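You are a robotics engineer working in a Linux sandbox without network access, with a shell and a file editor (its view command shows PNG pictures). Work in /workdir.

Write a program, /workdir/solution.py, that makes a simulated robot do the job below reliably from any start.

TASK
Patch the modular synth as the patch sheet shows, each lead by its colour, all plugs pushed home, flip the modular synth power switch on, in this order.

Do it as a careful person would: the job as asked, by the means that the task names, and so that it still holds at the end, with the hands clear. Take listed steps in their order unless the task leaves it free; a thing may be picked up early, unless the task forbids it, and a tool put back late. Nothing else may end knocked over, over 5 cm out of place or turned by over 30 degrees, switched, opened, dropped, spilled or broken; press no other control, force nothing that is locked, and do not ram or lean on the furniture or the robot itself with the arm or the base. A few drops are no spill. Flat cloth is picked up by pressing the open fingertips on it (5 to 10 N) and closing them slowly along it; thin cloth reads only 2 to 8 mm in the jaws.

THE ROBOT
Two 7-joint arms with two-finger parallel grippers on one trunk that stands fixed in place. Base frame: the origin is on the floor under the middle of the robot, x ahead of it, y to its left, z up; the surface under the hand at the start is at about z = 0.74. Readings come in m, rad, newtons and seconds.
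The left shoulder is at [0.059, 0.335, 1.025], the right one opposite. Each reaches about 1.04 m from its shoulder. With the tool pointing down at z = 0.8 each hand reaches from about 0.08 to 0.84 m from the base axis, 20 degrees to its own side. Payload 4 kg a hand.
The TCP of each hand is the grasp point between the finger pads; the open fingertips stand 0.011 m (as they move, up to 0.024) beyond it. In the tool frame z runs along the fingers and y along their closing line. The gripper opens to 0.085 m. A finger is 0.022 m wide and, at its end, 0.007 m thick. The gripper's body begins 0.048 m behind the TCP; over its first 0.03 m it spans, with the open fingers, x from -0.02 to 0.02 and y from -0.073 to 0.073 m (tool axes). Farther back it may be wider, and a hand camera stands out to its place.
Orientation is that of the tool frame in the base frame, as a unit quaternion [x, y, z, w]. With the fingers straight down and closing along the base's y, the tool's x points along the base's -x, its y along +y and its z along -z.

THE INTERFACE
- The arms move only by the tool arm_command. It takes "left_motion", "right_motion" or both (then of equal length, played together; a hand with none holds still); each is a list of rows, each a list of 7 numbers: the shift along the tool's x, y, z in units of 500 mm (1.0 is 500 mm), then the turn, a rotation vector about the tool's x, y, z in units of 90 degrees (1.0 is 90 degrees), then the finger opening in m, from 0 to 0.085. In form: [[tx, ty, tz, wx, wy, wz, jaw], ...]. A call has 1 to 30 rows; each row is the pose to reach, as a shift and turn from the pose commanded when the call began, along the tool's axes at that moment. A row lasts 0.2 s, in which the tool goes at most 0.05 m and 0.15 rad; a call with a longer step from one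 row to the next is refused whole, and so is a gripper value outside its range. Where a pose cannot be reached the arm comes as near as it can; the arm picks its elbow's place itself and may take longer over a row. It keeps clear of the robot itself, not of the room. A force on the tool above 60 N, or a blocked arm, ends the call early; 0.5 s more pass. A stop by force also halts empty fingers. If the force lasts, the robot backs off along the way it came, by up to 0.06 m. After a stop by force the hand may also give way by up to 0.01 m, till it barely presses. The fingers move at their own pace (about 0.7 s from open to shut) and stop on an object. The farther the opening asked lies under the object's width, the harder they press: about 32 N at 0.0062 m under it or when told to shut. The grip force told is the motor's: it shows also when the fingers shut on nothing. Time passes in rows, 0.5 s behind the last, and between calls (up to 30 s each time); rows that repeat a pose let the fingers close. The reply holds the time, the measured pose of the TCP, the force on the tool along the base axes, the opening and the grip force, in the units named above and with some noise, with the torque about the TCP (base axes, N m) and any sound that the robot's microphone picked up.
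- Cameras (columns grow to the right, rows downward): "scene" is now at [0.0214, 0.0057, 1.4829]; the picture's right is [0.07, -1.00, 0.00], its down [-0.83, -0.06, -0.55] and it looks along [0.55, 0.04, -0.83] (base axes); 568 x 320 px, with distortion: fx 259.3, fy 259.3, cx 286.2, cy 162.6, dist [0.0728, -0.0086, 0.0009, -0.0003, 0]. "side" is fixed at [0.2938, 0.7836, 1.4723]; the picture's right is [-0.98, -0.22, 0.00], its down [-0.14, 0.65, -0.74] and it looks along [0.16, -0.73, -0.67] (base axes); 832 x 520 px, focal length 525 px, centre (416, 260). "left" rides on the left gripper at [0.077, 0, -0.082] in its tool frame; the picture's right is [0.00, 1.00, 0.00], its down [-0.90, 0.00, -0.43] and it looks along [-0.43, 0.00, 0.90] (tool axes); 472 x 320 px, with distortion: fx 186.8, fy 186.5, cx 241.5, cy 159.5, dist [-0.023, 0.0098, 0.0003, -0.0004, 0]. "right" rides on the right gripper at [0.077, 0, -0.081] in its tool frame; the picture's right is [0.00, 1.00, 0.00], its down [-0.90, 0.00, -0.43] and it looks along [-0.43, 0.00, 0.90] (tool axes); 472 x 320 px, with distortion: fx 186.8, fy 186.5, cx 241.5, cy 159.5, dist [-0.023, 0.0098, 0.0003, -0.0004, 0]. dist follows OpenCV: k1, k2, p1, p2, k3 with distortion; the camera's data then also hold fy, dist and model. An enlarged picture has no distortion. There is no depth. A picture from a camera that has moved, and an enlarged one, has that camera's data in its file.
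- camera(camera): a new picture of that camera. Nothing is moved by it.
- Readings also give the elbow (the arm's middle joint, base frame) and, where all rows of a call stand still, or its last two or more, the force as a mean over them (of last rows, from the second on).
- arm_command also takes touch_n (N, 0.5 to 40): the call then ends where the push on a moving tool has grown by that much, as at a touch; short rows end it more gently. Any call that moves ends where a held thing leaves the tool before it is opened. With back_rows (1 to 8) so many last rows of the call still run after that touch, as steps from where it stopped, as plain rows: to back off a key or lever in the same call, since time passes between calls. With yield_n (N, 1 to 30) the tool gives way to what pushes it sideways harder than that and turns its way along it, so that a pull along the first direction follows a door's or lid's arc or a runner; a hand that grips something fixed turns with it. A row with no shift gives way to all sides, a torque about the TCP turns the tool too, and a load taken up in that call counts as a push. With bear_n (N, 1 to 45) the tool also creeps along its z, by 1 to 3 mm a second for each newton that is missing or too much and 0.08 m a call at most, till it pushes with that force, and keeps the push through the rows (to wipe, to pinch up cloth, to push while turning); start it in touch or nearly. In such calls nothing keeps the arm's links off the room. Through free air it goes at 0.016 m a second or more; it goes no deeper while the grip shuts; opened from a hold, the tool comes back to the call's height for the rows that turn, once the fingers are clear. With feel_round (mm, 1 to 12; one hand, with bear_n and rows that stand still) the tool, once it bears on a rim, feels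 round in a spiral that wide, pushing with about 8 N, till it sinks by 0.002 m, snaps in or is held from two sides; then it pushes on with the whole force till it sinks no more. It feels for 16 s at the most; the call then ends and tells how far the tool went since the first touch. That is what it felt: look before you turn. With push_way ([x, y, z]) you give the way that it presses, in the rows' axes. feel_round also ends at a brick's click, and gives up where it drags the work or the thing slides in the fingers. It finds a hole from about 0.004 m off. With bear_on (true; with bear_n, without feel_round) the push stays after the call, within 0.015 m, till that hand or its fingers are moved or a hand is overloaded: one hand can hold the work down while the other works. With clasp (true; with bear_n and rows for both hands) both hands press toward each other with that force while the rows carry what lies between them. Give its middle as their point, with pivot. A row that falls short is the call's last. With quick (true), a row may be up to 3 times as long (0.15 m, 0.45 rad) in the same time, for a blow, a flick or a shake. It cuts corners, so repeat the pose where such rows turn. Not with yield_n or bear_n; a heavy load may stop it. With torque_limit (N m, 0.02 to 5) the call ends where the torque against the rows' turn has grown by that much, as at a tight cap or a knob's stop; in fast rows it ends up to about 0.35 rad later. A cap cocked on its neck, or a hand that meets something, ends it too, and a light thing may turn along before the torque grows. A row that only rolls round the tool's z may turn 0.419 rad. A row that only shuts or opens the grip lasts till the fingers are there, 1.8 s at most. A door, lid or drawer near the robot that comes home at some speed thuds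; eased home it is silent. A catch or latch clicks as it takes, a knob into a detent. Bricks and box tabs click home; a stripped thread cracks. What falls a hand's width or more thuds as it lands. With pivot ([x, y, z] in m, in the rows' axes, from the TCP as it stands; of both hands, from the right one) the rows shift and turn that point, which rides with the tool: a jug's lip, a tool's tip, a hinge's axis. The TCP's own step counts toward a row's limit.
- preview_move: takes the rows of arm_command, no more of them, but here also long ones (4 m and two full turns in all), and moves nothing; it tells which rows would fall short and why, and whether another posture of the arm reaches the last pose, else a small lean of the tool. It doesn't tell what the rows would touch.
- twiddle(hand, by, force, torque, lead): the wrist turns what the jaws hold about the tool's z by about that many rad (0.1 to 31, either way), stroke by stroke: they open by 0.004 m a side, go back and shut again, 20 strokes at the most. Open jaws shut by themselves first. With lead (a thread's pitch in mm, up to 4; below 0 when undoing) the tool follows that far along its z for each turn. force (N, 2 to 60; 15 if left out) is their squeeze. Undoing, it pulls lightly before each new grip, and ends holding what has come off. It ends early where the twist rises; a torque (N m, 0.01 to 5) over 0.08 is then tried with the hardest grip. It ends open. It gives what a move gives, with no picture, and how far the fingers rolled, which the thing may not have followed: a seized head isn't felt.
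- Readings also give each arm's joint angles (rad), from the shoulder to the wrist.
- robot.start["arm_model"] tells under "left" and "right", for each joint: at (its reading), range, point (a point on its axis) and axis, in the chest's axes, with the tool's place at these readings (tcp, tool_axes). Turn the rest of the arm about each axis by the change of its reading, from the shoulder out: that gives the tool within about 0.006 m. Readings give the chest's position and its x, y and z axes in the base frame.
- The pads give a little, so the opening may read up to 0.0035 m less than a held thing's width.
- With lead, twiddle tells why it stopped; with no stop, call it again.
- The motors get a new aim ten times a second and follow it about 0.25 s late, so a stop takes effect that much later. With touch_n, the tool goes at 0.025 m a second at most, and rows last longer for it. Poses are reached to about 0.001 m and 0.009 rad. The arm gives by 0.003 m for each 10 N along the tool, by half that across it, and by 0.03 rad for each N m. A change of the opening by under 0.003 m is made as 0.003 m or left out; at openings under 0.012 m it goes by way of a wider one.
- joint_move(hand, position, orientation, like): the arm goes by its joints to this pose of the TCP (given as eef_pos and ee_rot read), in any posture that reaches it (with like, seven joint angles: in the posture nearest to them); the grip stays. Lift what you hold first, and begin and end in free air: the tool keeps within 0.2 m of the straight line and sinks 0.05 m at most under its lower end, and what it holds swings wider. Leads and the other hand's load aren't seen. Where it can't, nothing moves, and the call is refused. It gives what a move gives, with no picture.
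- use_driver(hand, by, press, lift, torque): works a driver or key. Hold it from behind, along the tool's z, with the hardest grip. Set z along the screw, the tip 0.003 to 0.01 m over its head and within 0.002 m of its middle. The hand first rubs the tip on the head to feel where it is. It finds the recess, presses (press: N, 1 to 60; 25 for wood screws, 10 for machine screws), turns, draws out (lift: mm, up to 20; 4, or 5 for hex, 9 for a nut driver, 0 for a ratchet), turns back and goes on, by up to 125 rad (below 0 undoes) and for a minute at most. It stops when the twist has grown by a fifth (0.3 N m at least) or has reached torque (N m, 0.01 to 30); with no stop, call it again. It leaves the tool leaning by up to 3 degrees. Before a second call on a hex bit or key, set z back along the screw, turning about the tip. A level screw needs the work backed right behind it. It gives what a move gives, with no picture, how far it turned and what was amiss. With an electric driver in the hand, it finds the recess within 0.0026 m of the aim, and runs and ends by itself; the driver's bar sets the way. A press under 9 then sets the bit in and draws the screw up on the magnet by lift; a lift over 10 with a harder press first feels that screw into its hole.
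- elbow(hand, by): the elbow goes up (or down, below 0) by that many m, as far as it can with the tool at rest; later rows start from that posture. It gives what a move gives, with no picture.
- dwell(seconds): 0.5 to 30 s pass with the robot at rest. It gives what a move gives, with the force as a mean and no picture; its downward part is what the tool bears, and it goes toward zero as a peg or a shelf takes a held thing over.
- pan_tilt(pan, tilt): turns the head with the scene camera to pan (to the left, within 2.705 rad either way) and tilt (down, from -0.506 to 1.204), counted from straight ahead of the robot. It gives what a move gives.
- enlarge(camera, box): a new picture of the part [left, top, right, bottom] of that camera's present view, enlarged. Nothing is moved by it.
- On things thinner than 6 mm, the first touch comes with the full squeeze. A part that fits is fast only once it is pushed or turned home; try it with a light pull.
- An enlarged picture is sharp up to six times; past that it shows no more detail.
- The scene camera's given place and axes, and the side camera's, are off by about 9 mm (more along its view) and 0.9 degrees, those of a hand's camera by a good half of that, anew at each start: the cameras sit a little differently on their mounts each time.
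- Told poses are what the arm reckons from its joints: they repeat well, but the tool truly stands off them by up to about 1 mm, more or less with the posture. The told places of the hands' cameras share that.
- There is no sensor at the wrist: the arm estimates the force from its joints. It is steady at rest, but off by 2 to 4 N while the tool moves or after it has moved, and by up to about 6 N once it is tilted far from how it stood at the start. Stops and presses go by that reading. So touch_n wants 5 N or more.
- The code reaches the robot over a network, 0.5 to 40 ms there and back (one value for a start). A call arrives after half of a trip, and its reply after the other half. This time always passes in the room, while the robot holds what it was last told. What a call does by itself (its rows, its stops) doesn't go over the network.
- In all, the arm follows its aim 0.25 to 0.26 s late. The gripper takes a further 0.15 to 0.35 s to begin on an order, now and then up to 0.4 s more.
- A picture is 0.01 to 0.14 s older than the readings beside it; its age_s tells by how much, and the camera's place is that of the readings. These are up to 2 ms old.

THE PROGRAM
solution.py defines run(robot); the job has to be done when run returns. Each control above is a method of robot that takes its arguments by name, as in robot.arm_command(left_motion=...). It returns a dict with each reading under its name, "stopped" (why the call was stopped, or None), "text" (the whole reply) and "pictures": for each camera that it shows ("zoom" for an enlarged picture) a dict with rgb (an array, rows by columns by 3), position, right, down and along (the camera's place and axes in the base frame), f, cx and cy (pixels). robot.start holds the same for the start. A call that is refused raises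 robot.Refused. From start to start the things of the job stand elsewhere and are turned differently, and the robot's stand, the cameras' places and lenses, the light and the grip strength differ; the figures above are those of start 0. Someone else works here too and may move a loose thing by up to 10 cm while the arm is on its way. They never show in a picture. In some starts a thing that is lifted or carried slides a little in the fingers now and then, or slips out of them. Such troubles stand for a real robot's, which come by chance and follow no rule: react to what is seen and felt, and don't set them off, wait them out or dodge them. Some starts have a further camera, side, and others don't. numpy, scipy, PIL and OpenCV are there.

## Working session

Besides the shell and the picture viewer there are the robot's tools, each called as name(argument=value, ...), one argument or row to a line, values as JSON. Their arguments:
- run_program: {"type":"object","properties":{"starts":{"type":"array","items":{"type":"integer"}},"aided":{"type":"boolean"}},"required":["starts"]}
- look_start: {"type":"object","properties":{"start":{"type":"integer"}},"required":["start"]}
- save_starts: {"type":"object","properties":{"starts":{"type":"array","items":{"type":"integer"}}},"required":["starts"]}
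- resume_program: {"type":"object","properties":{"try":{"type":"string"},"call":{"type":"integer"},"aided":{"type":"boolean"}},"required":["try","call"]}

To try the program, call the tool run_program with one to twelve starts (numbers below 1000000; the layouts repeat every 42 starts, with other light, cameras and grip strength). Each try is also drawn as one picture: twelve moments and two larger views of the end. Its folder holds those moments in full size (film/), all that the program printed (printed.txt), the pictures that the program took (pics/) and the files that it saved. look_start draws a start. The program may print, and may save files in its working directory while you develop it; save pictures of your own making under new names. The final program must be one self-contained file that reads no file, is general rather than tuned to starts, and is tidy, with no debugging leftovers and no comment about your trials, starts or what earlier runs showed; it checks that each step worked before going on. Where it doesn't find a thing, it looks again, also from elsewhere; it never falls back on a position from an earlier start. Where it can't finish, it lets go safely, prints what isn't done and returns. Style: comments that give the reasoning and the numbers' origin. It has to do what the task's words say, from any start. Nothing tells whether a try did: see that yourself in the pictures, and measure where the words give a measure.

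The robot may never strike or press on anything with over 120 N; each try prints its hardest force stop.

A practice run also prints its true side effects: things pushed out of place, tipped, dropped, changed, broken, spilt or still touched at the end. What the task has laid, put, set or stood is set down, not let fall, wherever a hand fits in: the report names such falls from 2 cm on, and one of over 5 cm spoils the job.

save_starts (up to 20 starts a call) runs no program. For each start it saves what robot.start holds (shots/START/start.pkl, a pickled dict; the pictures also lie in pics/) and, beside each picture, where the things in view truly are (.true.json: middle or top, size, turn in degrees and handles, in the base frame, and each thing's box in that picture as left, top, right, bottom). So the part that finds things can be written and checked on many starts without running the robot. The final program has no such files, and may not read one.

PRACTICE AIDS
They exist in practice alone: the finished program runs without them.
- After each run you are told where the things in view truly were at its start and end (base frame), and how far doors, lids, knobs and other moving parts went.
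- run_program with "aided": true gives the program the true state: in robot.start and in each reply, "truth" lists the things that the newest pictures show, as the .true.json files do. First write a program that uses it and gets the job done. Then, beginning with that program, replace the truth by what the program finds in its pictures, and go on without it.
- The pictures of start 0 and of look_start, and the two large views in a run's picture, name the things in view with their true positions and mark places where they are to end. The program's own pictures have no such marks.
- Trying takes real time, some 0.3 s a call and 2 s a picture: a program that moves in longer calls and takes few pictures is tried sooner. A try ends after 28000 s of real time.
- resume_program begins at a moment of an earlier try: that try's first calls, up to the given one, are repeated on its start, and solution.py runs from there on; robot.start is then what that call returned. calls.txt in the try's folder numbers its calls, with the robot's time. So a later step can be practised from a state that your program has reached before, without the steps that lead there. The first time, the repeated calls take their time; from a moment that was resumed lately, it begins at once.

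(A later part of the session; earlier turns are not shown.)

```bash
cd /workdir && cp -r src src_v7 && cat sm.py sg.py && cat src/85_snag.py
```

```text
import sys,re,os
# sm.py RUN [pattern] : condensed log
run=sys.argv[1]; f=f'runs/{run}/log.txt'
L=open(f if os.path.exists(f) else f'runs/{run}/printed.txt').read().split('\n')
out='';push=[]
for l in L:
    w=l.split()
    if len(w)<4: continue
    k=w[3]; nums=[float(x) for x in re.findall(r'-?\d+\.?\d*(?:e-?\d+)?',l.split(']',1)[-1])]
    if push and k not in('push','HEARD'): out+=f' F{max(push,key=abs):.0f}/{len(push)}'; push=[]
    if k=='=====': out+=f'\n{w[4]:6} {w[0][1:]} {w[1]}:'
    elif k=='pick': out+=f' pick{w[4][0].upper()}{round(__import__("math").degrees(__import__("math").acos(min(1,nums[-1]))))}'+('p' if 'True' in l else '')+('' if 'skew 0 ' in l else 's')
    elif k=='catch': out+=' catch'
    elif k=='let': out+=' SWAP'
    elif k in('bring','second'): out+=f' |{w[4][0].upper()}'; push=[]
    elif k=='align': out+=f' a{(nums[0]**2+nums[1]**2)**.5:.1f}'
    elif k=='height': out+=f' h{nums[2]:.1f}'
    elif k=='push': push.append(nums[3])
    elif k=='felt': out+=' FELT'
    elif k=='shoulder': out+=' SHOULDER'
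    elif k=='HEARD': out+='*' if 'snap' in l else ' HEARD'+l.split('HEARD')[1]
    elif k=='TROUBLE': out+=f' !{w[1]}{w[2]}'+l.split('TROUBLE')[1][:32]
    elif k.isupper(): out+=' '+l.split(']',1)[1][:60]
print(run+out)
import sys,re
# sg.py RUN.. : condensed snag log
for run in sys.argv[1:]:
  out=''
  for l in open(f'runs/{run}/log.txt').read().split('\n'):
    w=l.split()
    if len(w)<4: continue
    k=w[3]; rest=l.split(']',1)[1].strip()
    if k=='pull': out+=f' {float(w[4])*1e3:.0f}:{float(w[5]):.0f}'
    elif k in('crossing','plugs','TROUBLE','sheet','gap','pinch','STOPPED','clamp','both','stop','take','emerging','HEARD') or k=='=====':
        t=re.sub(r'\s+',' ',re.sub(r'Plug\(.*?\)\)','',rest)); t=re.sub(r'(\.\d\d\d)\d+',r'\1',t)
        if k=='sheet' and max(abs(float(x)) for x in re.findall(r'-?\d+\.?\d*',t))<2.5 or k in('gap','crossing'): continue
        if k=='sheet': t=re.sub(r'(\d)\.\d*',r'\1',t)
        if k=='emerging': t=re.sub(r"'\w+': 0\.0[,}] ?",'',t)
        out+=f'\n{w[1]} '+t[:120]
  print(run+out)
# ---------------------------------------------------------------- a lead under the sheet's stand

CLAMP = 0.045           # how far out from the stand's corner a hand finds room beside the one that stops the stand
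LAID = 0.135            # as far out as a plug's rear is laid, since the table may end a hand's length from the stand
MOST_PULL = 34          # N across the fingers; at some 36 N a wrist gives way
LEANING_GRIPS = ((90, False), (90, True), (115, False), (115, True), (140, False), (140, True))


class Snag:
    """The sheet's stand may be set down on a lead, which is then pinched in the seam between its board and its base
    plate with 10 to 30 N of friction, while the stand itself slides at 2 N and would be tipped over by lifting the lead.
    Pulled by one end, the cable only runs through as through an eyelet. So both strands are laid out past the corner
    and clamped together, and the bight is drawn along the seam and out, while the other hand stops the board's edge.
    Spots are counted from that corner, at a lying cable's height: out along the seam, to the front, and up."""

    def __init__(self, job):
        self.job, self.room = job, job.room
        self.lead, self.depth = None, 0.0       # the cable crosses the seam so far inside the corner
        for self.puller in job.hands.values():
            self.stopper = self.puller.other
            self.colours = self.entering(self.emerging(job.patch))
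            if self.colours:
                break

    @property
    def axes(self):
        along, _, face = self.room.sheet[1]
        return np.array([-self.puller.side * along, unit(face * [1, 1, 0]), UP])

    def place(self, spots):
        return self.room.sheet[0] + (np.asarray(spots) + [SHEET[0] / 2, 0, -0.003]) @ self.axes

    def local(self, points):
        return (points - self.place([0, 0, 0])) @ self.axes.T

    def tail(self, plug):
        """The cable it takes from the crossing to a plug; it leaves the plug straight for a finger's width."""
        return norm(plug.at(-BODY - 2 * PAD) - self.place([-self.depth, 0, 0])) + 2 * PAD

    # -- seeing it

    def strip(self, colours, out, front):
        """Each colour's mask on the table over these ranges, by rows along the longer one."""
        spots = np.stack(np.broadcast_arrays(np.arange(*out, 0.001)[:, None], np.arange(*front, 0.001), 0), -1)
        spots = self.place(spots if len(spots) < spots.shape[1] else spots.transpose(1, 0, 2))
        view = self.job.eyes.zoom("scene", spots.reshape(-1, 3))
        return {colour: view.sample(spots, view.masks[colour]) for colour in colours}

    def emerging(self, colours):
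        """Those of the colours that come out from behind the corner."""
        strips = self.strip(colours, (0.012, 0.022), (-0.1, 0.004))
        log("emerging", {c: round(float(m.max(1).mean()), 2) for c, m in strips.items()})
        return [colour for colour, mask in strips.items() if mask.max(1).mean() > 0.6]

    def entering(self, colours):
        """Those that go in under the board's front. A thin cable's blurred edges pass for the neighbouring
        colour too; its plugs will settle that."""
        strips = self.strip(colours, (-0.2, 0.005), (0.002, 0.007)) if colours else {}
        strips = {colour: mask for colour, mask in strips.items() if mask.max(1).mean() > 0.6}
        if strips:
            # Further out, a strand that arches up may seem to touch the board as well.
            mask = np.max(list(strips.values()), 0)[:, ::-1]
            runs, share = ndimage.label(mask.max(0) > 0.7 * mask.max())[0], mask.mean(0)
            innermost = runs[(share > 0.7 * share.max()) & (runs > 0)].max(initial=1)
            self.depth = max(0.001 * (runs == innermost).argmax() - 0.005, 0.005)
            log("crossing", list(strips), self.depth)
        return list(strips)

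    def still_caught(self):
        return self.entering(self.colours) or self.emerging(self.colours)

    def plugs(self):
        """The outer plug, which lies further back, and the inner one. Near the board they may show only to the hand's camera."""
        hand, found = self.puller, {colour: [] for colour in self.colours}
        for camera, near in itertools.product(("scene", hand.name), self.place([(0.08, -0.02, 0), (-0.14, 0.04, 0)])):
            if camera != "scene":
                hand.fly_to([self.job.eyes.facing(hand, near, attitude(-hand.side * np.radians(turn), np.radians(tilt)), 0.3)
                             for turn in (20, 0, 40) for tilt in (45, 60, 30)])
            for colour, plugs in found.items():
                for _, _, plug in Sight(self.job, colour).on_table(camera, [self.room.panel.local(near)[:2]]):
                    if len(plugs) < 2 and all(norm(plug.foot - other.foot) > 0.01 for other in plugs):
                        plugs.append(plug)
                plugs.sort(key=lambda plug: self.local(plug.foot)[1])
                if len(plugs) == 2 and (len(found) == 1 or self.local(plugs[0].foot)[1] < 0):
                    self.colours, self.lead = [colour], Lead(self.job, colour, self.job.patch[colour])
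                    return plugs
        raise Trouble("a plug of the lead under the stand is not to be seen")

    def lines_across(self, plugs):
        """Lines across both strands, short of their plugs, as (skew, the way out at right angles to it, ends)."""
        (out, front, _), along, lines = self.axes, np.arange(-0.12, 0.12, 0.001), []
        view = self.job.eyes.zoom("scene", lattice(self.place([0.06, 0, 0]), (0.12, 0.08, 0), 0.02))
        for skew, x in itertools.product((0, 0.25, 0.5, 0.65, 0.8), np.arange(CLAMP, 0.11, 0.01)):
            away, middle = np.cos(skew) * out + np.sin(skew) * front, self.place([x, 0, 0])
            line = middle + along[:, None] * (np.cos(skew) * front - np.sin(skew) * out)
            cable = ndimage.binary_opening(view.sample(line[None], view.masks[self.colours[0]])[0] > 0.5, [1, 1, 1])
            if (ndimage.label(cable)[1] > 1 or cable.sum() > 7) and min((plug.at(-BODY) - middle) @ away for plug in plugs) > 0.012:
                lines.append((skew, away, line[cable][[0, -1]]))
        return lines

    # -- planning

    def stops(self):
        """Options (cost, poses) for the stopper's shut fingers to reach 20 mm past the board's edge. They come round it high
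        and wide, where there is room, and end low: there they stand near the line of the pull and the stand does not swing round."""
        (out, front, _), up, options = self.axes, self.room.sheet[1][1], []
        for turn, tilt in itertools.product((0, 15, 30, 45), (45, 55, 35, 65)):
            axes = attitude(np.arctan2(front[1], front[0]) + self.puller.side * np.radians(turn), -np.radians(tilt))
            pose = Pose(self.place([0.015, 0, 0]) + 0.036 * up - (fingertip(0) - 0.02) * axes[:, 2], axes)
            wide = shifted(pose, 0.02 * up + 0.012 * out)
            near = shifted(wide, -0.04 * axes[:, 2])
            poses = [shifted(near, 0.05 * (front - out) + 0.04 * UP), near, wide, shifted(pose, 0.02 * up), pose]
            planned = self.stopper.plan(poses[:3], alone_from=0, skip="sheet")
            if planned and len(self.stopper.chain.postures(pose)):
                options.append((turn / 6 + 0.3 * planned[0], poses))
        return options

    def beside(self, stops, pose):
        """Those of the stops that leave room for the puller's hand at the pose; the tighter, the dearer."""
        middles, radii = hand_outline(pose.p[None], pose.R[None], 2 * PLUG_RADIUS)
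        rooms = [apart(*hand_outline(np.array([p.p for p in poses]), np.array([p.R for p in poses]), 0), middles[0], radii).min()
                 for _, poses in stops]
        return [(cost + 300 * max(0, 0.015 - room), poses) for (cost, poses), room in zip(stops, rooms) if room > 0]

    def grips(self, hand, plug, to_haul):
        """From the body the pads slide off at 24 N; shut on the sleeve behind it, they bear on its shoulder."""
        on_body = [(cost + 8 * to_haul, *rest) for cost, *rest in self.lead.holds(hand, plug, True, PICK_GRIPS[:2] + LEANING_GRIPS)]
        return on_body + (self.lead.holds(hand, plug, True, bare=BODY + 0.003) if to_haul else [])

    def round_crossing(self, angle, length, roll, rise=0.0):
        """(plug, the fingers' way at it) for a plug just over the table, or risen, that points away from the crossing
        at that angle from the way out towards the front, with so much cable. With roll the tool leans towards the robot."""
        out, front, _ = self.axes
        way, rise = np.cos(angle) * out + np.sin(angle) * front, rise * abs(np.sin(angle))
        root = self.place([-self.depth, 0, 0.006 + 0.012 * roll]) + (length - 2 * PAD) * (np.cos(rise) * way + np.sin(rise) * UP)
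        ahead = -np.cos(roll) * UP - np.sin(roll) * front
        axis = unit(way - ahead * (way @ ahead))
        return Plug(root + (2 * PAD + BODY) * axis, axis), ahead

    def swings(self, plug, end):
        """Options (cost, course) to take the plug round the crossing to the angle end, over the synth if that is in the way.
        The cable keeps 8 mm of slack, so as not to drag the stand."""
        x, y, _ = self.local(plug.at(-BODY / 2))
        angles = np.linspace(np.arctan2(y, x + self.depth), end, 5)[1:]
        length = self.tail(plug) - 0.008
        lengths = np.linspace(length, min(length, self.depth + LAID), 5)[1:]
        options = []
        for roll, rise in itertools.product((0, 0.3, 0.55), (0.3, 0.8, 1.2)):
            course = [self.round_crossing(angle, length, roll, rise) for angle, length in zip(angles, lengths)]
            bodies = np.array([on_way.at(np.linspace(-BODY, PIN, FINGER_BALLS)[:, None]) for on_way, _ in course])
            options.append((2 * roll + rise + 300 * max(0, 0.008 - self.room.clearance(bodies, PLUG_RADIUS).min()), course))
        return options

    # -- doing it

    def take_along(self, hand, options, lightly=False):
        """Do the best of the options (cost, poses to the plug, Hold, four poses with it, and the haul's end, which is
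        only planned for). Tells whether there was one. Taken lightly, a cable alongside stays under the fingertips."""
        planned = hand.best_plan([(cost, come + [shifted(come[1], 0.012 * UP)] + poses, hold) for cost, come, hold, poses in options
                                  if len(hand.chain.postures(poses[-1]))], alone_from=0, skip="sheet")
        if planned:
            _, postures, (_, poses, hold) = planned
            log("take", hand.name, planned[0], *hold[2:], poses[-1].R[:, 2])
            self.lead.take(postures[0], hold, EMPTY, 0.005 if lightly else 0.0015)
            hand.nudge(0.012 * UP)
            for pose in poses[3:7]:
                hand.slide(pose, step=0.012)
        return bool(planned)

    def leave(self, hand):
        hand.held = None
        hand.grip(JAW_NARROW + 0.008)
        hand.nudge(-0.02 * hand.aim.R[:, 2], step=0.01)
        self.job.withdraw(hand)

    def haul(self, hand, way, done):
        """In steps of 12 mm till done(travel, pull); near the most that a wrist bears, in small ones that let
        the cable creep. Then take the load off."""
        start, unloaded, other_start, pull = hand.pose.p, hand.force, hand.other.pose.p, 0
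        for _ in range(60):
            moved = hand.nudge(np.clip(0.002 * (MOST_PULL - pull), 0, 0.012) * way, step=0.004, rest=2 if pull < MOST_PULL - 6 else 8)
            travel, pull = (hand.pose.p - start - hand.other.pose.p + other_start) @ way, (unloaded - hand.force) @ way
            log("pull", travel, round(pull, 1), hand.gap, hand.other.force @ self.axes.T)
            if done(travel, pull) or not moved:
                break
        self.job.eyes.zoom("scene", lattice(self.place([0, 0, 0]), (0.1, 0.25, 0.02), 0.02))  #DEV
        self.job.eyes.look(hand.other.name)  #DEV
        self.job.survey.zoom_on_sheet("scene", self.room.sheet)  #DEV
        hand.nudge(-0.0015 * max(pull, 0) * way)        # the two arms give 1.5 mm a newton

    def haul_out(self, done):
        """The puller hauls along the seam, a little backwards to stay clear of it, while the other hand stops the board."""
        hand = self.stopper
        self.job.survey.follow_sheet()
        planned = hand.best_plan([(cost, poses[:3], poses) for cost, poses in self.beside(self.stops(), self.puller.pose)],
                                 1, alone_from=1, skip="sheet")
        if not planned:
            raise Trouble("the stand cannot be stopped")
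        poses = planned[2][2]
        log("stop", planned[2][0], poses[-1].R[:, 2])
        hand.fly(planned[1][0])
        hand.grip(0)
        for pose in poses[1:]:
            hand.slide(pose, step=0.012)
        checkpoint(self.job, "stopped")  #DEV
        try:
            self.haul(self.puller, unit([1, -0.04, 0]) @ self.axes, done)
        finally:
            for pose in poses[-2::-1]:
                hand.slide(pose, step=0.015)
            self.job.withdraw(hand)
            self.job.park(hand)

    def lay(self, plug, front):
        """Out past the corner, with its rear so far to the front."""
        angle = np.arcsin(np.clip(front / min(self.tail(plug), self.depth + LAID), -0.6, 0.6))
        options = [(cost + more, come, hold, [pose_for(on_way, hold.grip, ahead) for on_way, ahead in course])
                   for (cost, come, hold), (more, course) in itertools.product(self.grips(self.puller, plug, False), self.swings(plug, angle))]
        crowding = self.lead.sight.crowding(self.job.eyes.zoom("scene", plug.surroundings(0.05)), plug)
        log("crowding", crowding)
        if not self.take_along(self.puller, options, crowding > 0.14):
            raise Trouble("the lead under the stand cannot be reached")
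        self.leave(self.puller)

    def lengthen_outer(self, plug, by):
        hand, stops, options = self.puller, self.stops(), []
        for (cost, come, hold), (more, course) in itertools.product(self.grips(hand, plug, True), self.swings(plug, -0.08)[::3]):
            poses = [pose_for(on_way, hold.grip, ahead) for on_way, ahead in course]
            more += min((stop[0] for stop in self.beside(stops, poses[-1])), default=np.inf)
            if more < np.inf:
                options.append((cost + more, come, hold, poses + [shifted(poses[-1], (by + 0.03) * self.axes[0])]))
        if not self.take_along(hand, options):
            return self.lay(plug, 0.035)    # pointing more to the front, it can be taken with the tool leaning away from the stopper
        self.haul_out(lambda travel, pull: travel > by + 0.015)     # the slack and the stop's play come first
        self.leave(hand)

    def lengthen_inner(self, plug, by):
        """The hands trade parts: one pinches the board by its edge, 20 mm deep, the other draws cable through to the front."""
        hand, pincher, options = self.stopper, self.puller, []
        for (cost, come, hold), angle in itertools.product(self.grips(hand, plug, True), np.radians((135, 150))):
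            course = [self.round_crossing(angle, self.tail(plug) + more, 0.3, 0.1) for more in (-0.008,) * 4 + (by + 0.02,)]
            options.append((cost + 4 * angle, come, hold, [pose_for(on_way, hold.grip, ahead) for on_way, ahead in course]))
        if not self.take_along(hand, options):
            raise Trouble("the lead under the stand cannot be reached")
        self.job.survey.follow_sheet()
        _, up, face = self.room.sheet[1]
        options = []
        for skew, tilt, side in itertools.product((0, 0.07, 0.14, 0.21), np.radians((35, 20, 50)), (1, -1)):
            # Askew the arm reaches further, and the stand turns a little in the fingers.
            ahead = -np.cos(tilt) * self.axes[0] - np.sin(tilt) * up
            axes = rotation(pincher.side * skew * UP) @ frame(ahead, side * np.cross(face, ahead))
            pose = Pose(self.place([-0.02, 0, 0]) + 0.045 * up - fingertip(0) * axes[:, 2], axes)
            options.append((len(options) / 2, [shifted(pose, -0.07 * axes[:, 2]), shifted(pose, -0.04 * axes[:, 2])], pose))
        planned = pincher.best_plan(options, skip="sheet")
        if not planned:
            raise Trouble("the stand cannot be held")
        _, postures, (_, come, pose) = planned
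        pincher.fly(postures[0])
        pincher.grip(0.036)
        pincher.slide(pose, step=0.015)
        pincher.grip(0)
        log("pinch", pincher.gap, pincher.force, pose.R[:, 2])
        try:
            if pincher.gap > EMPTY:
                self.haul(hand, unit(hand.held.to_room(hand.pose).axis * [1, 1, 0]), lambda travel, pull: travel > by + 0.008)
        finally:
            pincher.grip(0.036)
            pincher.slide(come[0])
        self.leave(hand)

    def draw_out(self, plugs):
        """The tool leans outwards, away from the stopper; where it cannot reach so, also towards the robot.
        Tells whether the strands lay so that it could be tried."""
        hand, (out, front, _), stops, options = self.puller, self.axes, self.stops(), []
        for (skew, away, ends), lean, side in itertools.product(self.lines_across(plugs), (0.9, 0.7, 1.05), (1, -1)):
            spare = (JAW_WIDE - norm(ends[1] - ends[0])) / 2
            # A strand that arches over the table seems to lie further back than it does.
            middle = ends.mean(0) + np.clip(spare - 0.005, 0, 0.005) * unit(ends[1] - ends[0]) - 0.002 * UP
            axes = frame(-np.cos(lean) * UP - np.sin(lean) * away, side * UP)
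            pose = Pose(middle - axes @ [-side * PAD, 0, fingertip(JAW_WIDE)], axes)       # by the fingertips' lowest edge
            onto_seam = -(0.004 + self.local(middle)[1]) * front
            cost = min((stop[0] for stop in self.beside(stops, shifted(pose, onto_seam))), default=np.inf)
            if spare > 0.004 and cost < np.inf:
                poses = [shifted(pose, 0.08 * UP), shifted(pose, 0.008 * UP), shifted(pose, 0.008 * UP + onto_seam + (self.depth + 0.06) * out)]
                options.append((cost + 6 * skew + 300 * max(0, 0.015 - spare), poses, pose, onto_seam))
        hand.grip(JAW_WIDE)
        planned = hand.best_plan([option for option in options if len(hand.chain.postures(option[1][-1]))], skip="sheet")
        if not planned:
            return False
        _, postures, (_, poses, pose, onto_seam) = planned
        log("clamp", planned[0], self.local(pose.p), pose.R[:, 2])
        hand.fly(postures[0], other_idle=True)
        hand.slide(poses[1])
        self.job.eyes.look(hand.name)  #DEV
        hand.slide(shifted(pose, -0.008 * UP), touch_n=6)
        hand.nudge(0.0012 * UP)
        for narrower in np.r_[JAW_WIDE - 0.012:0.018:-0.012, 0]:     # back off as the closing fingertips come forward
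            hand.nudge((fingertip(hand.jaw) - fingertip(narrower)) * pose.R[:, 2], jaw=narrower, rest=2)
        log("both", hand.gap, hand.force)
        self.job.eyes.look(hand.name)  #DEV
        if hand.gap < EMPTY:
            raise Trouble("the fingers missed the strands")
        hand.nudge(0.001 * UP + onto_seam, step=0.008)
        start = hand.aim
        self.haul_out(lambda travel, pull: travel > self.depth + (0.04 if pull < 6 else 0.09))
        self.job.survey.follow_sheet()
        # Back from the table's end, and once it is free, clear of the stand.
        aside = np.zeros(3) if self.still_caught() else 0.03 * front + 0.006 * UP
        hand.nudge(aside, step=0.01)
        hand.slide(shifted(start, aside), step=0.012)
        self.leave(hand)
        return True

    def step(self):
        outer, inner = self.plugs()
        log("plugs", self.colours, self.local(outer.at(-BODY)), self.local(inner.at(-BODY)), self.depth, self.tail(outer), self.tail(inner))
        (_, outer_front, _), (inner_out, inner_front, _) = (self.local(plug.at(-BODY)) for plug in (outer, inner))
        enough = min(self.depth + CLAMP + 0.035, CABLE / 2)     # for a strand to be clamped short of its plug
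        beside_outer, beside_inner = max(outer_front + 0.025, 0.01), min(inner_front - 0.025, -0.01)
        if inner_out < CLAMP:
            if self.tail(inner) < enough - 0.01:
                return self.lengthen_inner(inner, enough + 0.01 - self.tail(inner))
            return self.lay(inner, beside_outer)
        # Turned outwards, the inner strand crosses the seam squarely and runs through at half the force.
        spare = min(CABLE - enough - 0.01, self.depth + LAID + 0.02) - self.tail(outer)
        if spare > 0.025:
            return self.lengthen_outer(outer, spare)
        if not self.draw_out((outer, inner)):
            self.lay(*((inner, beside_outer) if inner_front - beside_outer > beside_inner - outer_front - 0.01 else (outer, beside_inner)))

    def free(self):
        """Each step goes by where the plugs are seen to lie; up to five do it. Tells whether the lead came free."""
        for _ in range(9):
            if not self.colours:
                break
            self.room.berth = 0
            checkpoint(self.job, "snag")  #DEV
            if not self.job.attempt(self.step):
                for hand in self.job.hands.values():
                    hand.held = None
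                self.job.collect_hands()
            self.job.clear_hands()
            self.room.berth = SHEET_BERTH
            self.job.survey.follow_sheet()
            self.colours = self.still_caught()
        return not self.colours
```

```bash
cd /workdir && cat src/80_lead.py src/90_job.py
```

```text
# ---------------------------------------------------------------- one lead

HOVER = PIN + 0.016     # height of a plug's foot over the jack before it is lined up; its grip may be 12 mm out
LOOP = 0.165            # how high a plugged lead may arch over the panel: its plug and nearly half its cable
HANG = LOOP + 0.227     # of a held plug that points straight down, so that the other one dangles above those loops
PICK_GRIPS = ((40, False), (65, False), (90, False), (90, True), (65, True))    # degrees to the plug, flipped
Hold = namedtuple("Hold", "hand plug grip ahead skew jaw")


class Lead:
    """Brings one lead into its two jacks. One hand lifts it by a plug, the other catches the plug that then
    dangles, and each plugs its end in: a plug let go over the panel would land where no hand can take it."""

    def __init__(self, job, colour, jacks):
        self.job, self.eyes, self.room, self.colour = job, job.eyes, job.room, colour
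        self.jacks = dict(zip(job.hands.values(), sorted(jacks)))   # the left hand serves the left jack
        self.sight = Sight(job, colour)
        self.mounts = self.eyes.mounts

    def heading(self, hand, degrees):
        """A level direction, so many degrees from straight onto the panel, coming from the hand's own side."""
        return level(self.room.panel.yaw - hand.side * np.radians(degrees))

    def jack(self, hand):
        return self.room.panel.jack(self.jacks[hand])

    def close_on(self, hand, grip, least=0.0095):
        """The body is 11 mm across its flats and 12 mm across its corners; more means another lead's cable too."""
        hand.grip(0)
        log("gap", hand.gap, hand.read("finger_force"))
        if not least < hand.gap < 0.0135:
            raise Trouble("the fingers missed the plug")
        hand.held = grip

    # -- taking it up

    def hang_poses(self, hand, grip, degrees, start, farthest=0.6):
        """Up from start till the lead hangs free, then across to over its jacks, as far as the arms reach at that
        height. The plug leans by 10 degrees or more, so the cable leaves it towards the other hand and hangs there;
        the more it leans, the less cable its arch takes up, some 45 mm a radian."""
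        ahead, lean = self.heading(hand, degrees), 0.8 * (np.arccos(grip.axis[2]) - GRIP_ANGLE) + np.radians(10)
        over = np.mean([self.jack(each) for each in self.jacks], 0) - 0.06 * ahead
        poses = []
        for (x, y, _), limit in ((start, farthest), (over, 0.53)):
            foot = np.array([np.clip(x, 0.36, limit), np.clip(y, -0.45, 0.45), self.room.panel.origin[2] + HANG + 0.045 * lean])
            plug = Plug(foot, -np.cos(lean) * UP - np.sin(lean) * ahead)
            poses.append(pose_for(plug, grip, np.cos(lean) * ahead - np.sin(lean) * UP))
        return poses

    def hangs(self, hand, grip, start, and_insert):
        """Options (cost, poses) to hold the lead up; with and_insert they go on to the jack."""
        onward = self.insertions(hand, grip)[:2] if and_insert else [(0, [])]
        return [(cost + abs(degrees - 55) / 30 + 8 * (0.67 - farthest), self.hang_poses(hand, grip, degrees, start, farthest) + poses)
                for degrees in (55, 75, 35, 15) for farthest in (0.67, 0.6, 0.53) if farthest == 0.67 or farthest < start[0]
                for cost, poses, *_ in onward]

    def holds(self, hand, plug, awkward, grips=PICK_GRIPS, bare=0.008):
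        """Options (cost, poses, Hold) to get the fingers round a loose plug. Next to the case only the steeper grips fit.
        Awkward holds stand askew, which reaches further, or come at a raised plug from the side."""
        raised = plug.at(-BODY / 2)[2] > self.room.table + 0.009
        down = frame(plug.axis, -UP)[:, 0]
        ways = [(0, down, 0)]
        if awkward:
            ways += [(2 + 5 * abs(skew), down, skew) for skew in (-0.55, -0.3, 0.3, 0.55)]
            ways += [(abs(roll), turns(plug.axis, roll) @ down, 0) for roll in np.radians(np.r_[-150:0:30, 30:181:30]) if raised]
            ways += [(6, turns(plug.axis, roll) @ down, 0) for roll in (-0.3, 0.3) if not raised]
        options = []
        for (degrees, flipped), (cost, ahead, skew) in itertools.product(grips, ways):
            grip, jaw = grip_of(np.radians(degrees), PLUG_RADIUS - 0.001, flipped, bare), JAW_NARROW + 0.022 * abs(skew)
            pose = pose_for(plug, grip, ahead, skew)
            room = hand_room(self.room, [shifted(pose, 0.005 * raised * UP)], jaw)[0]       # fingertips may touch the panel
            come = [shifted(pose, -0.09 * ahead), shifted(pose, 0.005 * raised * UP)]
            if room > 0.002 and pose.R[2, 2] < -0.3 and hand.plan(come, alone_from=0):
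                cost += flipped + 100 * max(0, 0.012 - room) + 4 * max(0, -hand.side * plug.foot[1])
                options.append((cost, come, Hold(hand, plug, grip, ahead, skew, jaw)))
        return options

    def pick_options(self, hand, plug, crowding, awkward):
        """The grip that also inserts is best; the others come at the price of a second catch."""
        return [(cost + 25 * crowding + more + 5 * (not and_insert), come + [shifted(come[1], 0.06 * UP)] + onward, hold)
                for cost, come, hold in self.holds(hand, plug, awkward)
                for and_insert in {bool(self.insertions(hand, hold.grip)), False}
                for more, onward in self.hangs(hand, hold.grip, plug.foot, and_insert)]

    def choose_pick(self):
        """(first posture, Hold). Awkward ways are looked into only where the plain ones come dear or have failed."""
        found = self.sight.find_loose()
        for awkward in (self.job.troubles > 1, True):
            plans = [hand.best_plan([option for crowding, plug in found for option in self.pick_options(hand, plug, crowding, awkward)],
                                    alone_from=0) for hand in self.jacks]
            cost, postures, option = min(filter(None, plans), key=lambda plan: plan[0], default=(np.inf, None, None))
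            if awkward or cost < 15:
                break
        if not option:
            raise Trouble("no hand can get at the lead")
        log("pick", option[2].hand.name, cost, *option[2][1:])
        return postures[0], option[2]

    def take(self, posture, hold, least=0.0095, clear=0.0015):
        """From the posture over the plug, down onto it by the hand's own camera till the fingertips touch, and so far clear again."""
        hand, plug, grip, ahead, skew, jaw = hold
        hand.grip(jaw)
        hand.fly(posture, other_idle=True)
        for height in (0.03, 0.012):
            plug = self.sight.look_again(hand, plug)
            pose = pose_for(plug, grip, ahead, skew)
            hand.slide(shifted(pose, -height * ahead))
        for touch in (5, 8):        # the force reading of a moving arm may feign the lighter touch
            hand.slide(shifted(pose, 0.005 * ahead), touch_n=touch)
            if (pose.p - hand.pose.p) @ ahead < 0.001:
                break
        log("touch", hand.pose.p - pose.p, bool(self.job.reading["stopped"]), hand.force)
        # Closing, the fingertips move forward by about 1 mm; but of a hand that leans sideways, the lower one rises.
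        hand.nudge((min(0.002, (jaw / 2 - PLUG_RADIUS) * abs(pose.R[2, 1])) - clear) * ahead)
        self.close_on(hand, grip, least)

    def pick(self):
        posture, hold = self.choose_pick()
        self.job.park(hold.hand.other)
        if self.colour in Snag(self.job).colours:
            self.job.free_leads()
            raise Trouble("the lead was caught under the sheet's stand")
        self.take(posture, hold)
        hold.hand.nudge(0.06 * UP, step=0.015)

    def hang(self, hand):
        start = hand.held.to_room(hand.pose).foot
        rise = [shifted(hand.pose, 0.1 * UP)] if abs(self.room.panel.local(start)[1]) < 0.1 and start[2] < self.room.table + 0.15 else []
        for and_insert in (True, False):
            planned = hand.best_plan([(cost, rise + poses) for cost, poses in self.hangs(hand, hand.held, start, and_insert)],
                                     2, from_here=True, alone_from=len(rise) + 3)
            if planned:
                return hand.trace(planned[1][:steps_through([hand.pose] + planned[2][1])[1][len(rise) + 2] + 1])
        raise Trouble("the lead cannot be held up")

    def catch(self, hand):
        holder = hand.other
        self.job.call("dwell", seconds=3.5)     # the swing dies in about 5 s
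        self.sight.check_grip(holder)
        near = holder.held.to_room(holder.pose).at(-BODY) + 0.055 * unit(holder.pose.R[:, 2] * [1, 1, 0]) - 0.26 * UP
        plug = self.sight.dangling(["scene", holder.name, hand.name], near, (0.09, 0.09, 0.06), 0.004)
        if not plug:
            raise Trouble("the dangling plug is not to be seen")
        log("dangles", plug.at(-BODY / 2) - near)
        # Lower down the fingers would pinch a plugged lead's loop along with the plug, and pull that lead out.
        lift = (LOOP - self.room.panel.local(plug.foot)[2]) * UP
        if lift[2] > 0.008 and self.room.plugged and holder.plan([shifted(holder.pose, lift)], from_here=True):
            holder.nudge(lift, step=0.005)
            plug = Plug(plug.foot + lift, plug.axis)
        # If the holder's own grip is no good for the jack, this hand will have to hold the lead up in its turn.
        onward = self.insertions(hand, FREE_GRIP)[:4] if self.can_insert(holder) else self.hangs(hand, FREE_GRIP, plug.foot, True)
        options = []
        for degrees, (cost, poses, *_) in itertools.product((75, 55, 95, 30), onward + [(10, [])]):
            ahead = self.heading(hand, degrees)
            pose = pose_for(plug, FREE_GRIP, ahead)
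            options.append((cost + abs(degrees - 75) / 30, [shifted(pose, -0.07 * pose.R[:, 2]), pose, *poses], ahead))
        planned = hand.best_plan(options, alone_from=2)
        if not planned:
            raise Trouble("the dangling plug cannot be reached")
        ahead = planned[2][2]
        log("catch", hand.name, planned[0], ahead)
        self.room.dangling = plug.at(PIN)
        try:
            hand.fly(planned[1][0])
        finally:
            self.room.dangling = None
        hand.grip(0.036)
        pose = pose_for(self.sight.settled(["scene", hand.name], plug), FREE_GRIP, ahead)
        hand.slide(shifted(pose, -0.04 * pose.R[:, 2]))
        hand.slide(pose, step=0.015)
        self.close_on(hand, FREE_GRIP)

    def let_dangle(self, hand):
        """The hands trade heights, and this one lets its plug go where it will hang, to catch it anew."""
        holder = hand.other
        start = holder.held.to_room(holder.pose).foot
        for and_insert in (True, False):
            for _, poses in self.job.ranked(self.hangs(holder, holder.held, start, and_insert))[:8]:
                if not holder.plan(poses, from_here=True, alone_from=0):
                    continue
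                rise = holder.plan(poses[:2], from_here=True, alone_from=0)[1]
                for aside, drop in ((0.1, 0.17), (0.14, 0.13), (0.16, 0.08)):
                    low = poses[1].p - aside * self.heading(hand, 90) + 0.03 * self.heading(hand, 0) - drop * UP
                    step_back = shifted(hand.pose, -0.06 * self.heading(hand, 90))
                    sink = hand.plan([step_back, Pose(low, hand.pose.R)], from_here=True, alone_from=0)
                    if sink and self.move_in_turns((holder, hand), (rise, sink[1])):
                        log("let dangle", hand.name, aside)
                        return self.let_go(hand, 0.05)
        raise Trouble("the hands cannot trade heights")

    def move_in_turns(self, hands, courses):
        turns = in_turns(hands, courses)
        for hand, postures in turns or []:
            hand.trace(postures)
        return bool(turns)

    def let_go(self, hand, jaw=JAW_NARROW):
        hand.held = None
        hand.grip(jaw)
        hand.nudge(-0.07 * hand.aim.R[:, 2], step=0.02)

    # -- bringing it to the jacks

    def stances(self, hand, grip, height):
        """(cost, pose, heading) with a plug so held at that height over the hand's jack, the clearest first."""
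        jack, stances = self.jacks[hand], []
        others = [self.room.panel.jack(other) for other in self.room.plugged if other != jack]
        for degrees in range(-30, 121, 15):
            ahead = self.heading(hand, degrees)
            pose = pose_for(Plug(self.jack(hand) + height * UP, -UP), grip, ahead)
            if hand_room(self.room, [pose], 2 * PLUG_RADIUS, jack)[0] < 0.002 or not len(hand.chain.postures(pose)):
                continue
            # A plugged lead stands up from its plug for some 90 mm before it bends over.
            middles, radii = hand_outline(pose.p[None], pose.R[None], JAW_NARROW)
            cables = [(post_distance(middles, other, 0.11, 0.003) - radii).min() for other in others]
            stances.append((abs(degrees - 60) / 45 + sum(60 * max(0, 0.025 - room) for room in cables), pose, ahead))
        return sorted(stances, key=lambda stance: stance[0])

    def insertions(self, hand, grip):
        """Options (cost, poses, heading) to bring the held plug down over its jack, and in till it stands by itself."""
        if not 15 < np.degrees(np.arctan2(grip.axis[0], grip.axis[2])) < 55:
            return []
        return [(cost, [shifted(pose, 0.14 * UP - 0.02 * ahead), shifted(pose, (HOVER - 0.006) * UP), pose], ahead)
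                for cost, pose, ahead in self.stances(hand, grip, 0.006)]

    def can_insert(self, hand):
        """Not if the plug has slid so far that the pads have only its pin or cable."""
        return hand.gap > 0.009 and bool(hand.best_plan(self.insertions(hand, hand.held), 1, from_here=True, alone_from=0))

    def watch_posts(self, hand, worker_ahead):
        """Options (cost, poses) for the hand to look across the other's work, low, from in front of the case."""
        panel = self.room.panel
        jack = self.jack(hand.other)
        target, u = jack + 0.02 * UP, panel.local(jack)[0]
        options = []
        for aside, v, w, degrees in itertools.product((0.1, 0.13, 0.16), (-0.105, -0.135), (0.09, 0.125), (90, 70)):
            ahead = self.heading(hand, degrees)
            pose = Pose(panel.place([u - hand.side * aside, v, w]), attitude(np.arctan2(ahead[1], ahead[0]), GRIP_ANGLE))
            lens = self.eyes.lens(hand.name, pose)
            sight, lines = unit((target - lens.p) * [1, 1, 0]), np.linspace(lens.p, target + [[-0.02], [0], [0.02]] * UP, 40, axis=1)[:, 8:]
            behind_plugs = sum(post_distance(lines[1], panel.jack(other), 0.06, 0.007).min() < 0.004 for other in self.room.plugged)
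            middles, radii = hand_outline(pose.p[None], pose.R[None], JAW_NARROW)
            behind_fingers = (apart(lines, np.zeros(32), middles[0], radii) < 0.005).sum()
            # Two lines of sight tell most at right angles; a little more to the plug's front, the worker's fingers hide less.
            cost = 3 * behind_plugs + 1.5 * behind_fingers + 4 * (sight @ worker_ahead + 0.35) ** 2 + 10 * norm(target - lens.p) + 10 * w
< truncated lines 246-327 >
...nd the hand sinks further than it: keep that off the panel.
        spare = hand_room(self.room, [hand.pose], hand.gap, jack)[0] - 0.001
        if home or hand.drive(-UP, min(height + 0.004, spare), 26, "snap"):
            self.job.home.add(jack)
        self.let_go(hand)

    def reach_for(self, hand, grip, height):
        """The open fingers round the plug that stands in the hand's jack."""
        options = []
        for cost, pose, _ in self.stances(hand, grip, height):
            back = shifted(pose, -0.07 * pose.R[:, 2])
            options.append((cost + 2 * norm(turn_of(hand.pose.R.T @ pose.R)), [shifted(back, 0.11 * UP), back, pose]))
        planned = hand.best_plan([(cost, poses[1:]) for cost, poses in options if norm(poses[1].p - hand.pose.p) < 0.08],
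                                 1, from_here=True, skip=self.jacks[hand])
        hand.grip(JAW_NARROW)
        if planned:
            hand.slide(planned[2][1][0])
        else:
            self.job.withdraw(hand)
            planned = hand.best_plan(options, skip=self.jacks[hand])
            if not planned:
                raise Trouble("the plug in the jack cannot be reached")
            hand.fly(planned[1][0])
            hand.trace(planned[1][:steps_through(planned[2][1])[1][1] + 1])
        hand.slide(planned[2][1][-1], step=0.015)

    def height(self, hand):
        """Of the plug that stands in the hand's jack; None if it is not there."""
        views = self.eyes.zooms(Plug(self.jack(hand), -UP).surroundings(0.04))
        for view in views:
            view.remount(self.mounts[view.camera])
        heights = self.sight.standing(views, self.jacks[hand])
        return np.median(heights) if heights else None

    def press_home(self, hand):
        """Where friction alone would not carry the push, the pads bear on the plug's shoulder. No plug takes over 45 N."""
        jack = self.jacks[hand]
        if hand.held is not None:
            self.let_go(hand)
        height = self.height(hand)
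        if height is None:
            del self.room.plugged[jack]
            return
        self.reach_for(hand, SHOULDER_GRIP, max(height, 0) + 0.002)     # a measured height may be 2 mm short
        hand.grip(0)
        log("shoulder", hand.gap)
        snapped = hand.gap > EMPTY and hand.drive(-UP, max(height, 0) + 0.009, 48, "snap")
        self.let_go(hand)
        if not snapped:
            height = self.height(hand)
            if height is None or height > 0.002:
                raise Trouble("the plug does not go home")
        self.job.home.add(jack)

    def unplug(self, hand):
        """The other plug is lost or badly held: begin anew from this one, whose place is known."""
        jack = self.jacks[hand]
        self.reach_for(hand, FREE_GRIP, 0)
        self.close_on(hand, FREE_GRIP)
        if not hand.drive(UP, 0.012, 40, "pop"):
            self.let_go(hand)
            raise Trouble("the plug does not come out")
        self.job.pulled += 1
        self.job.home.remove(jack)
        del self.room.plugged[jack]
        hand.nudge(0.03 * UP, step=0.01)

    def lay_down(self):
        """Giving up: a lead that is in the air is laid along the front of the synth, not let fall."""
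        holding = sorted((hand for hand in self.jacks if hand.held is not None), key=lambda hand: hand.pose.p[2])
        for hand in holding:
            if hand is holding[-1] and not any(jack in self.room.plugged for jack in self.jacks.values()):
                self.job.park(hand.other)
                options = []
                for aside, degrees in itertools.product((0.25, 0.15, 0.32), (90, 60, 120, -90)):
                    foot = self.room.panel.place([0.05 - hand.side * aside, -0.14, 0.012 - PANEL_HEIGHT])
                    pose = pose_for(Plug(foot, -self.heading(hand, degrees)), hand.held, -UP)
                    options.append((len(options), [shifted(pose, 0.25 * UP), pose]))
                planned = hand.best_plan(options, 1, from_here=True)
                if planned:
                    hand.trace(planned[1])
            self.let_go(hand)
            self.job.withdraw(hand)

    # -- the whole

    def step(self):
        holding = [hand for hand in self.jacks if hand.held is not None]
        to_go = [hand for hand, jack in self.jacks.items() if jack not in self.room.plugged]
        proud = [hand for hand, jack in self.jacks.items() if hand not in to_go and jack not in self.job.home]
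        if proud:
            self.press_home(proud[0])
        elif len(to_go) == 1:
            hand = to_go[0]
            if hand.held is None or not self.can_insert(hand):
                return self.unplug(hand.other)
            self.bring_second(hand)
            checkpoint(self.job, "insert2")  #DEV
            self.insert(hand)
        elif not holding:
            self.pick()
        elif len(holding) == 1:
            self.hang(holding[0])
            checkpoint(self.job, "hung")  #DEV
            self.catch(holding[0].other)
        else:
            for hand in holding:
                self.sight.check_grip(hand)
                if not self.can_insert(hand):
                    return self.let_dangle(hand)
            self.job.survey.follow_synth()
            first = self.bring_both()
            checkpoint(self.job, "insert1")  #DEV
            self.insert(first)

    def patch(self):
        """Each step goes by what the hands hold and what is plugged, so after a trouble it just goes on from there."""
        self.job.troubles = 0
        for _ in range(40):     # a lead takes four steps if all goes well
            if self.job.home.issuperset(self.jacks.values()) or self.job.troubles > TRIES or self.colour in self.job.caught:
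                break
            checkpoint(self.job, self.colour)  #DEV
            if not self.job.attempt(self.step):
                self.job.troubles += 1
                self.job.attempt(self.job.collect_hands)
        self.job.attempt(self.lay_down)
        for hand in self.jacks:
            if hand.held is not None:
                self.job.attempt(self.let_go, hand)
            self.job.attempt(self.job.withdraw, hand)


# ---------------------------------------------------------------- the job

def patching_order(patch):
    """Leads whose jacks lie behind those of others come first, as the hands come from the front."""
    left, order = dict(patch), []

    def shuts_in(colour):
        behind = sum(c == column and r < row for column, row in left[colour] for jacks in left.values() for c, r in jacks)
        return behind, sum(row for _, row in left[colour])

    while left:
        order.append(min(left, key=shuts_in))
        del left[order[-1]]
    return order


class Job:
    def __init__(self, robot):
        self.robot, self.reading, self.room = robot, robot.start, Room()
        self.hands = {name: Hand(self, name) for name in ("left", "right")}
        left, right = self.hands.values()
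        left.other, right.other = right, left
        self.survey = Survey(self)
        self.random = np.random.default_rng(0)
        self.patch = {}
        self.troubles = 0       # with the present lead
        self.last_trouble = None
        self.heard = Counter()
        self.pulled = 0         # pops that are accounted for
        self.home = set()       # jacks whose plugs are right in
        self.caught = set()     # leads that could not be got out from under the sheet's stand
        self.powered = False

    def call(self, control, **arguments):
        try:
            reply = getattr(self.robot, control)(**arguments)
        except self.robot.Refused as refusal:
            raise Trouble(f"{control} was refused ({refusal})")
        self.reading = {**self.reading, **reply}
        sounds = reply["text"].partition("heard")[2].split("\n")[0]
        self.heard.update(sound for sound in ("snap", "pop", "click") if sound in sounds)
        LOG[0] = self.reading["time_s"]  #DEV
        if sounds: log("HEARD", sounds)  #DEV
        if reply["stopped"] and "touch" not in str(arguments) and "feel" not in str(arguments): log("STOPPED", reply["stopped"])  #DEV
        return reply

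    def attempt(self, step, *arguments):
        try:
            step(*arguments)
            return True
        except Trouble as trouble:
            log("TROUBLE", trouble)
            self.last_trouble = trouble
            return False

    def ranked(self, options):
        """Options (cost, ...), cheapest first. After troubles the costs are shaken up, so as to try other ways."""
        return sorted(((cost + self.random.uniform(0, max(0, self.troubles - 1)), *rest) for cost, *rest in options),
                      key=lambda option: option[0])

    def park(self, hand, aside=0.33):
        """Beside the synth and out of the head camera's way, turned as it will be to catch a plug."""
        x, y = (0.42, 0.0) if self.room.panel is None else self.room.panel.place([0.04, -0.08, 0])[:2]
        place = np.array([np.clip(x, 0.36, 0.45), 0.6 * y + aside * hand.side, 1.12])
        if norm(hand.pose.p - place) > 0.03:
            hand.fly_to([Pose(place, attitude(-hand.side * np.radians(degrees), np.radians(20))) for degrees in (80, 55, 20)])

    def withdraw(self, hand):
        """Up and back, out from between the leads."""
        rise = self.room.table + 0.27 - hand.pose.p[2]
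        if rise > 0.01:
            planned = hand.best_plan([(k, [shifted(hand.pose, share * rise * (UP - back * hand.pose.R[:, 2] * [1, 1, 0]))])
                                      for k, (share, back) in enumerate(itertools.product((1, 0.6), (0.4, 0, 1, -0.4)))], 1, from_here=True)
            if planned:
                hand.trace(planned[1])
            else:
                hand.nudge(0.05 * UP)

    def collect_hands(self):
        """After a trouble: empty hands open and come away, and the synth is looked for anew."""
        for hand in self.hands.values():
            if hand.gap < EMPTY:
                hand.held = None
        for hand in self.hands.values():
            if hand.held is None:
                hand.grip(max(hand.jaw, JAW_NARROW))
                if hand.pose.p[2] < self.room.table + 0.3:
                    hand.nudge(-0.04 * hand.aim.R[:, 2])
                    self.withdraw(hand)
        if self.patch:
            self.survey.follow_synth()

    def clear_hands(self):
        for hand in self.hands.values():
            hand.grip(JAW_NARROW)
            self.withdraw(hand)
            self.park(hand)

    def prepare(self):
        self.clear_hands()
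        self.survey.find_synth()
        self.survey.calibrate()
        self.patch = self.survey.read_patch()

    def free_leads(self):
        """Best before any lead is plugged, as the arms reach low across the synth for this."""
        self.clear_hands()
        self.survey.follow_sheet()
        snag = Snag(self)
        try:
            snag.free()
        finally:
            self.caught.update(snag.colours)

    def inspect(self):
        """A plug that is pulled from its spring pops. Where that was heard and not meant, or a plug is seen to stand
        well proud, those that are not seen to be home are struck off, to be pressed in or plugged anew."""
        self.clear_hands()
        self.survey.follow_synth()
        popped, self.pulled = self.heard["pop"] > self.pulled, self.heard["pop"]
        for column in (0, 3):
            views = self.eyes.zooms(lattice(self.room.panel.jack((column + 1, 1)) + 0.02 * UP, (0.05, 0.08, 0.03), 0.01))
            for jack in [jack for jack in self.home if column <= jack[0] < column + 3]:
                heights = Sight(self, self.room.plugged[jack]).standing(views, jack)
                # One view's height may be 3 mm off.
                if (not heights or np.median(heights) > 0.0025) if popped else (len(heights) > 1 and min(heights) > 0.004):
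                    log("STRUCK", jack, heights)
                    self.home.remove(jack)

    def switch_on(self):
        """Press the rocker's far end, marked ON, with the edge of the shut fingertips. It stands 13 mm over the panel
        and clicks down to 7 mm; no switch takes over 40 N."""
        hand, panel = self.hands["right"], self.room.panel
        spot, options = panel.place([ROCKER[0], ROCKER[1] + 0.01, 0.03]), []
        for degrees, tilt in itertools.product((90, 70, 110, 50, 30, 0), (20, 30, 10)):
            axes = attitude(panel.yaw + np.radians(degrees), np.radians(tilt))
            pose = Pose(spot - axes @ [PAD - 0.001, 0, fingertip(0)], axes)
            options.append((abs(degrees - 90) / 20 + abs(tilt - 20) / 20, [shifted(pose, 0.15 * UP - 0.03 * axes[:, 2] * [1, 1, 0]), pose]))
        planned = hand.best_plan(options)
        if not planned:
            raise Trouble("the power switch cannot be reached")
        hand.fly(planned[1][0])
        hand.grip(0)
        hand.trace(planned[1])
        hand.nudge(-0.013 * UP, touch_n=6)
        hand.drive(-UP, hand.pose.p[2] - planned[2][1][1].p[2] + 0.026, 45, "click")
        hand.slide(planned[2][1][1])
        self.withdraw(hand)
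        self.park(hand)
        if not self.survey.lamp_lit():
            raise Trouble("the power lamp is not lit")
        self.powered = True

    def unpatched(self):
        return [colour for colour in patching_order(self.patch)[:N_LEADS] if not self.home.issuperset(self.patch[colour])]

    def work(self):
        if not restore(self):  #DEV
          if not any(self.attempt(self.prepare) for _ in range(3)):
            return
          checkpoint(self, "prepared")  #DEV
          self.attempt(self.free_leads)
          if not N_LEADS: return  #DEV
        for _ in range(3):
            for colour in self.unpatched():
                log("=====", colour)
                Lead(self, colour, self.patch[colour]).patch()
                if self.heard["pop"] > self.pulled:
                    break       # mend that before more leads shut it in
            self.attempt(self.inspect)
            if not self.unpatched():
                break
        # The power comes last, so it stays off while the patch is not whole.
        for self.troubles in range(4):
            if self.unpatched() or self.attempt(self.switch_on):
                break
            self.attempt(self.collect_hands)


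def run(robot):
    robot = Counted(robot)  #DEV
    job = Job(robot)
    job.work()
    job.attempt(job.clear_hands)
    if not job.powered:
        leads = ", ".join(job.unpatched() if job.patch else ["all"]) or "none"
        print(f"Not done: the power is not seen to be on; leads still to be patched: {leads}. Last trouble: {job.last_trouble}.")
    job.eyes.look("scene")  #DEV
    job.eyes.zooms(job.room.panel.place(lattice(np.array([0.04, 0, 0.03]), (0.2, 0.1, 0.06), 0.02)))  #DEV
    log("END", job.powered, job.heard)  #DEV
```

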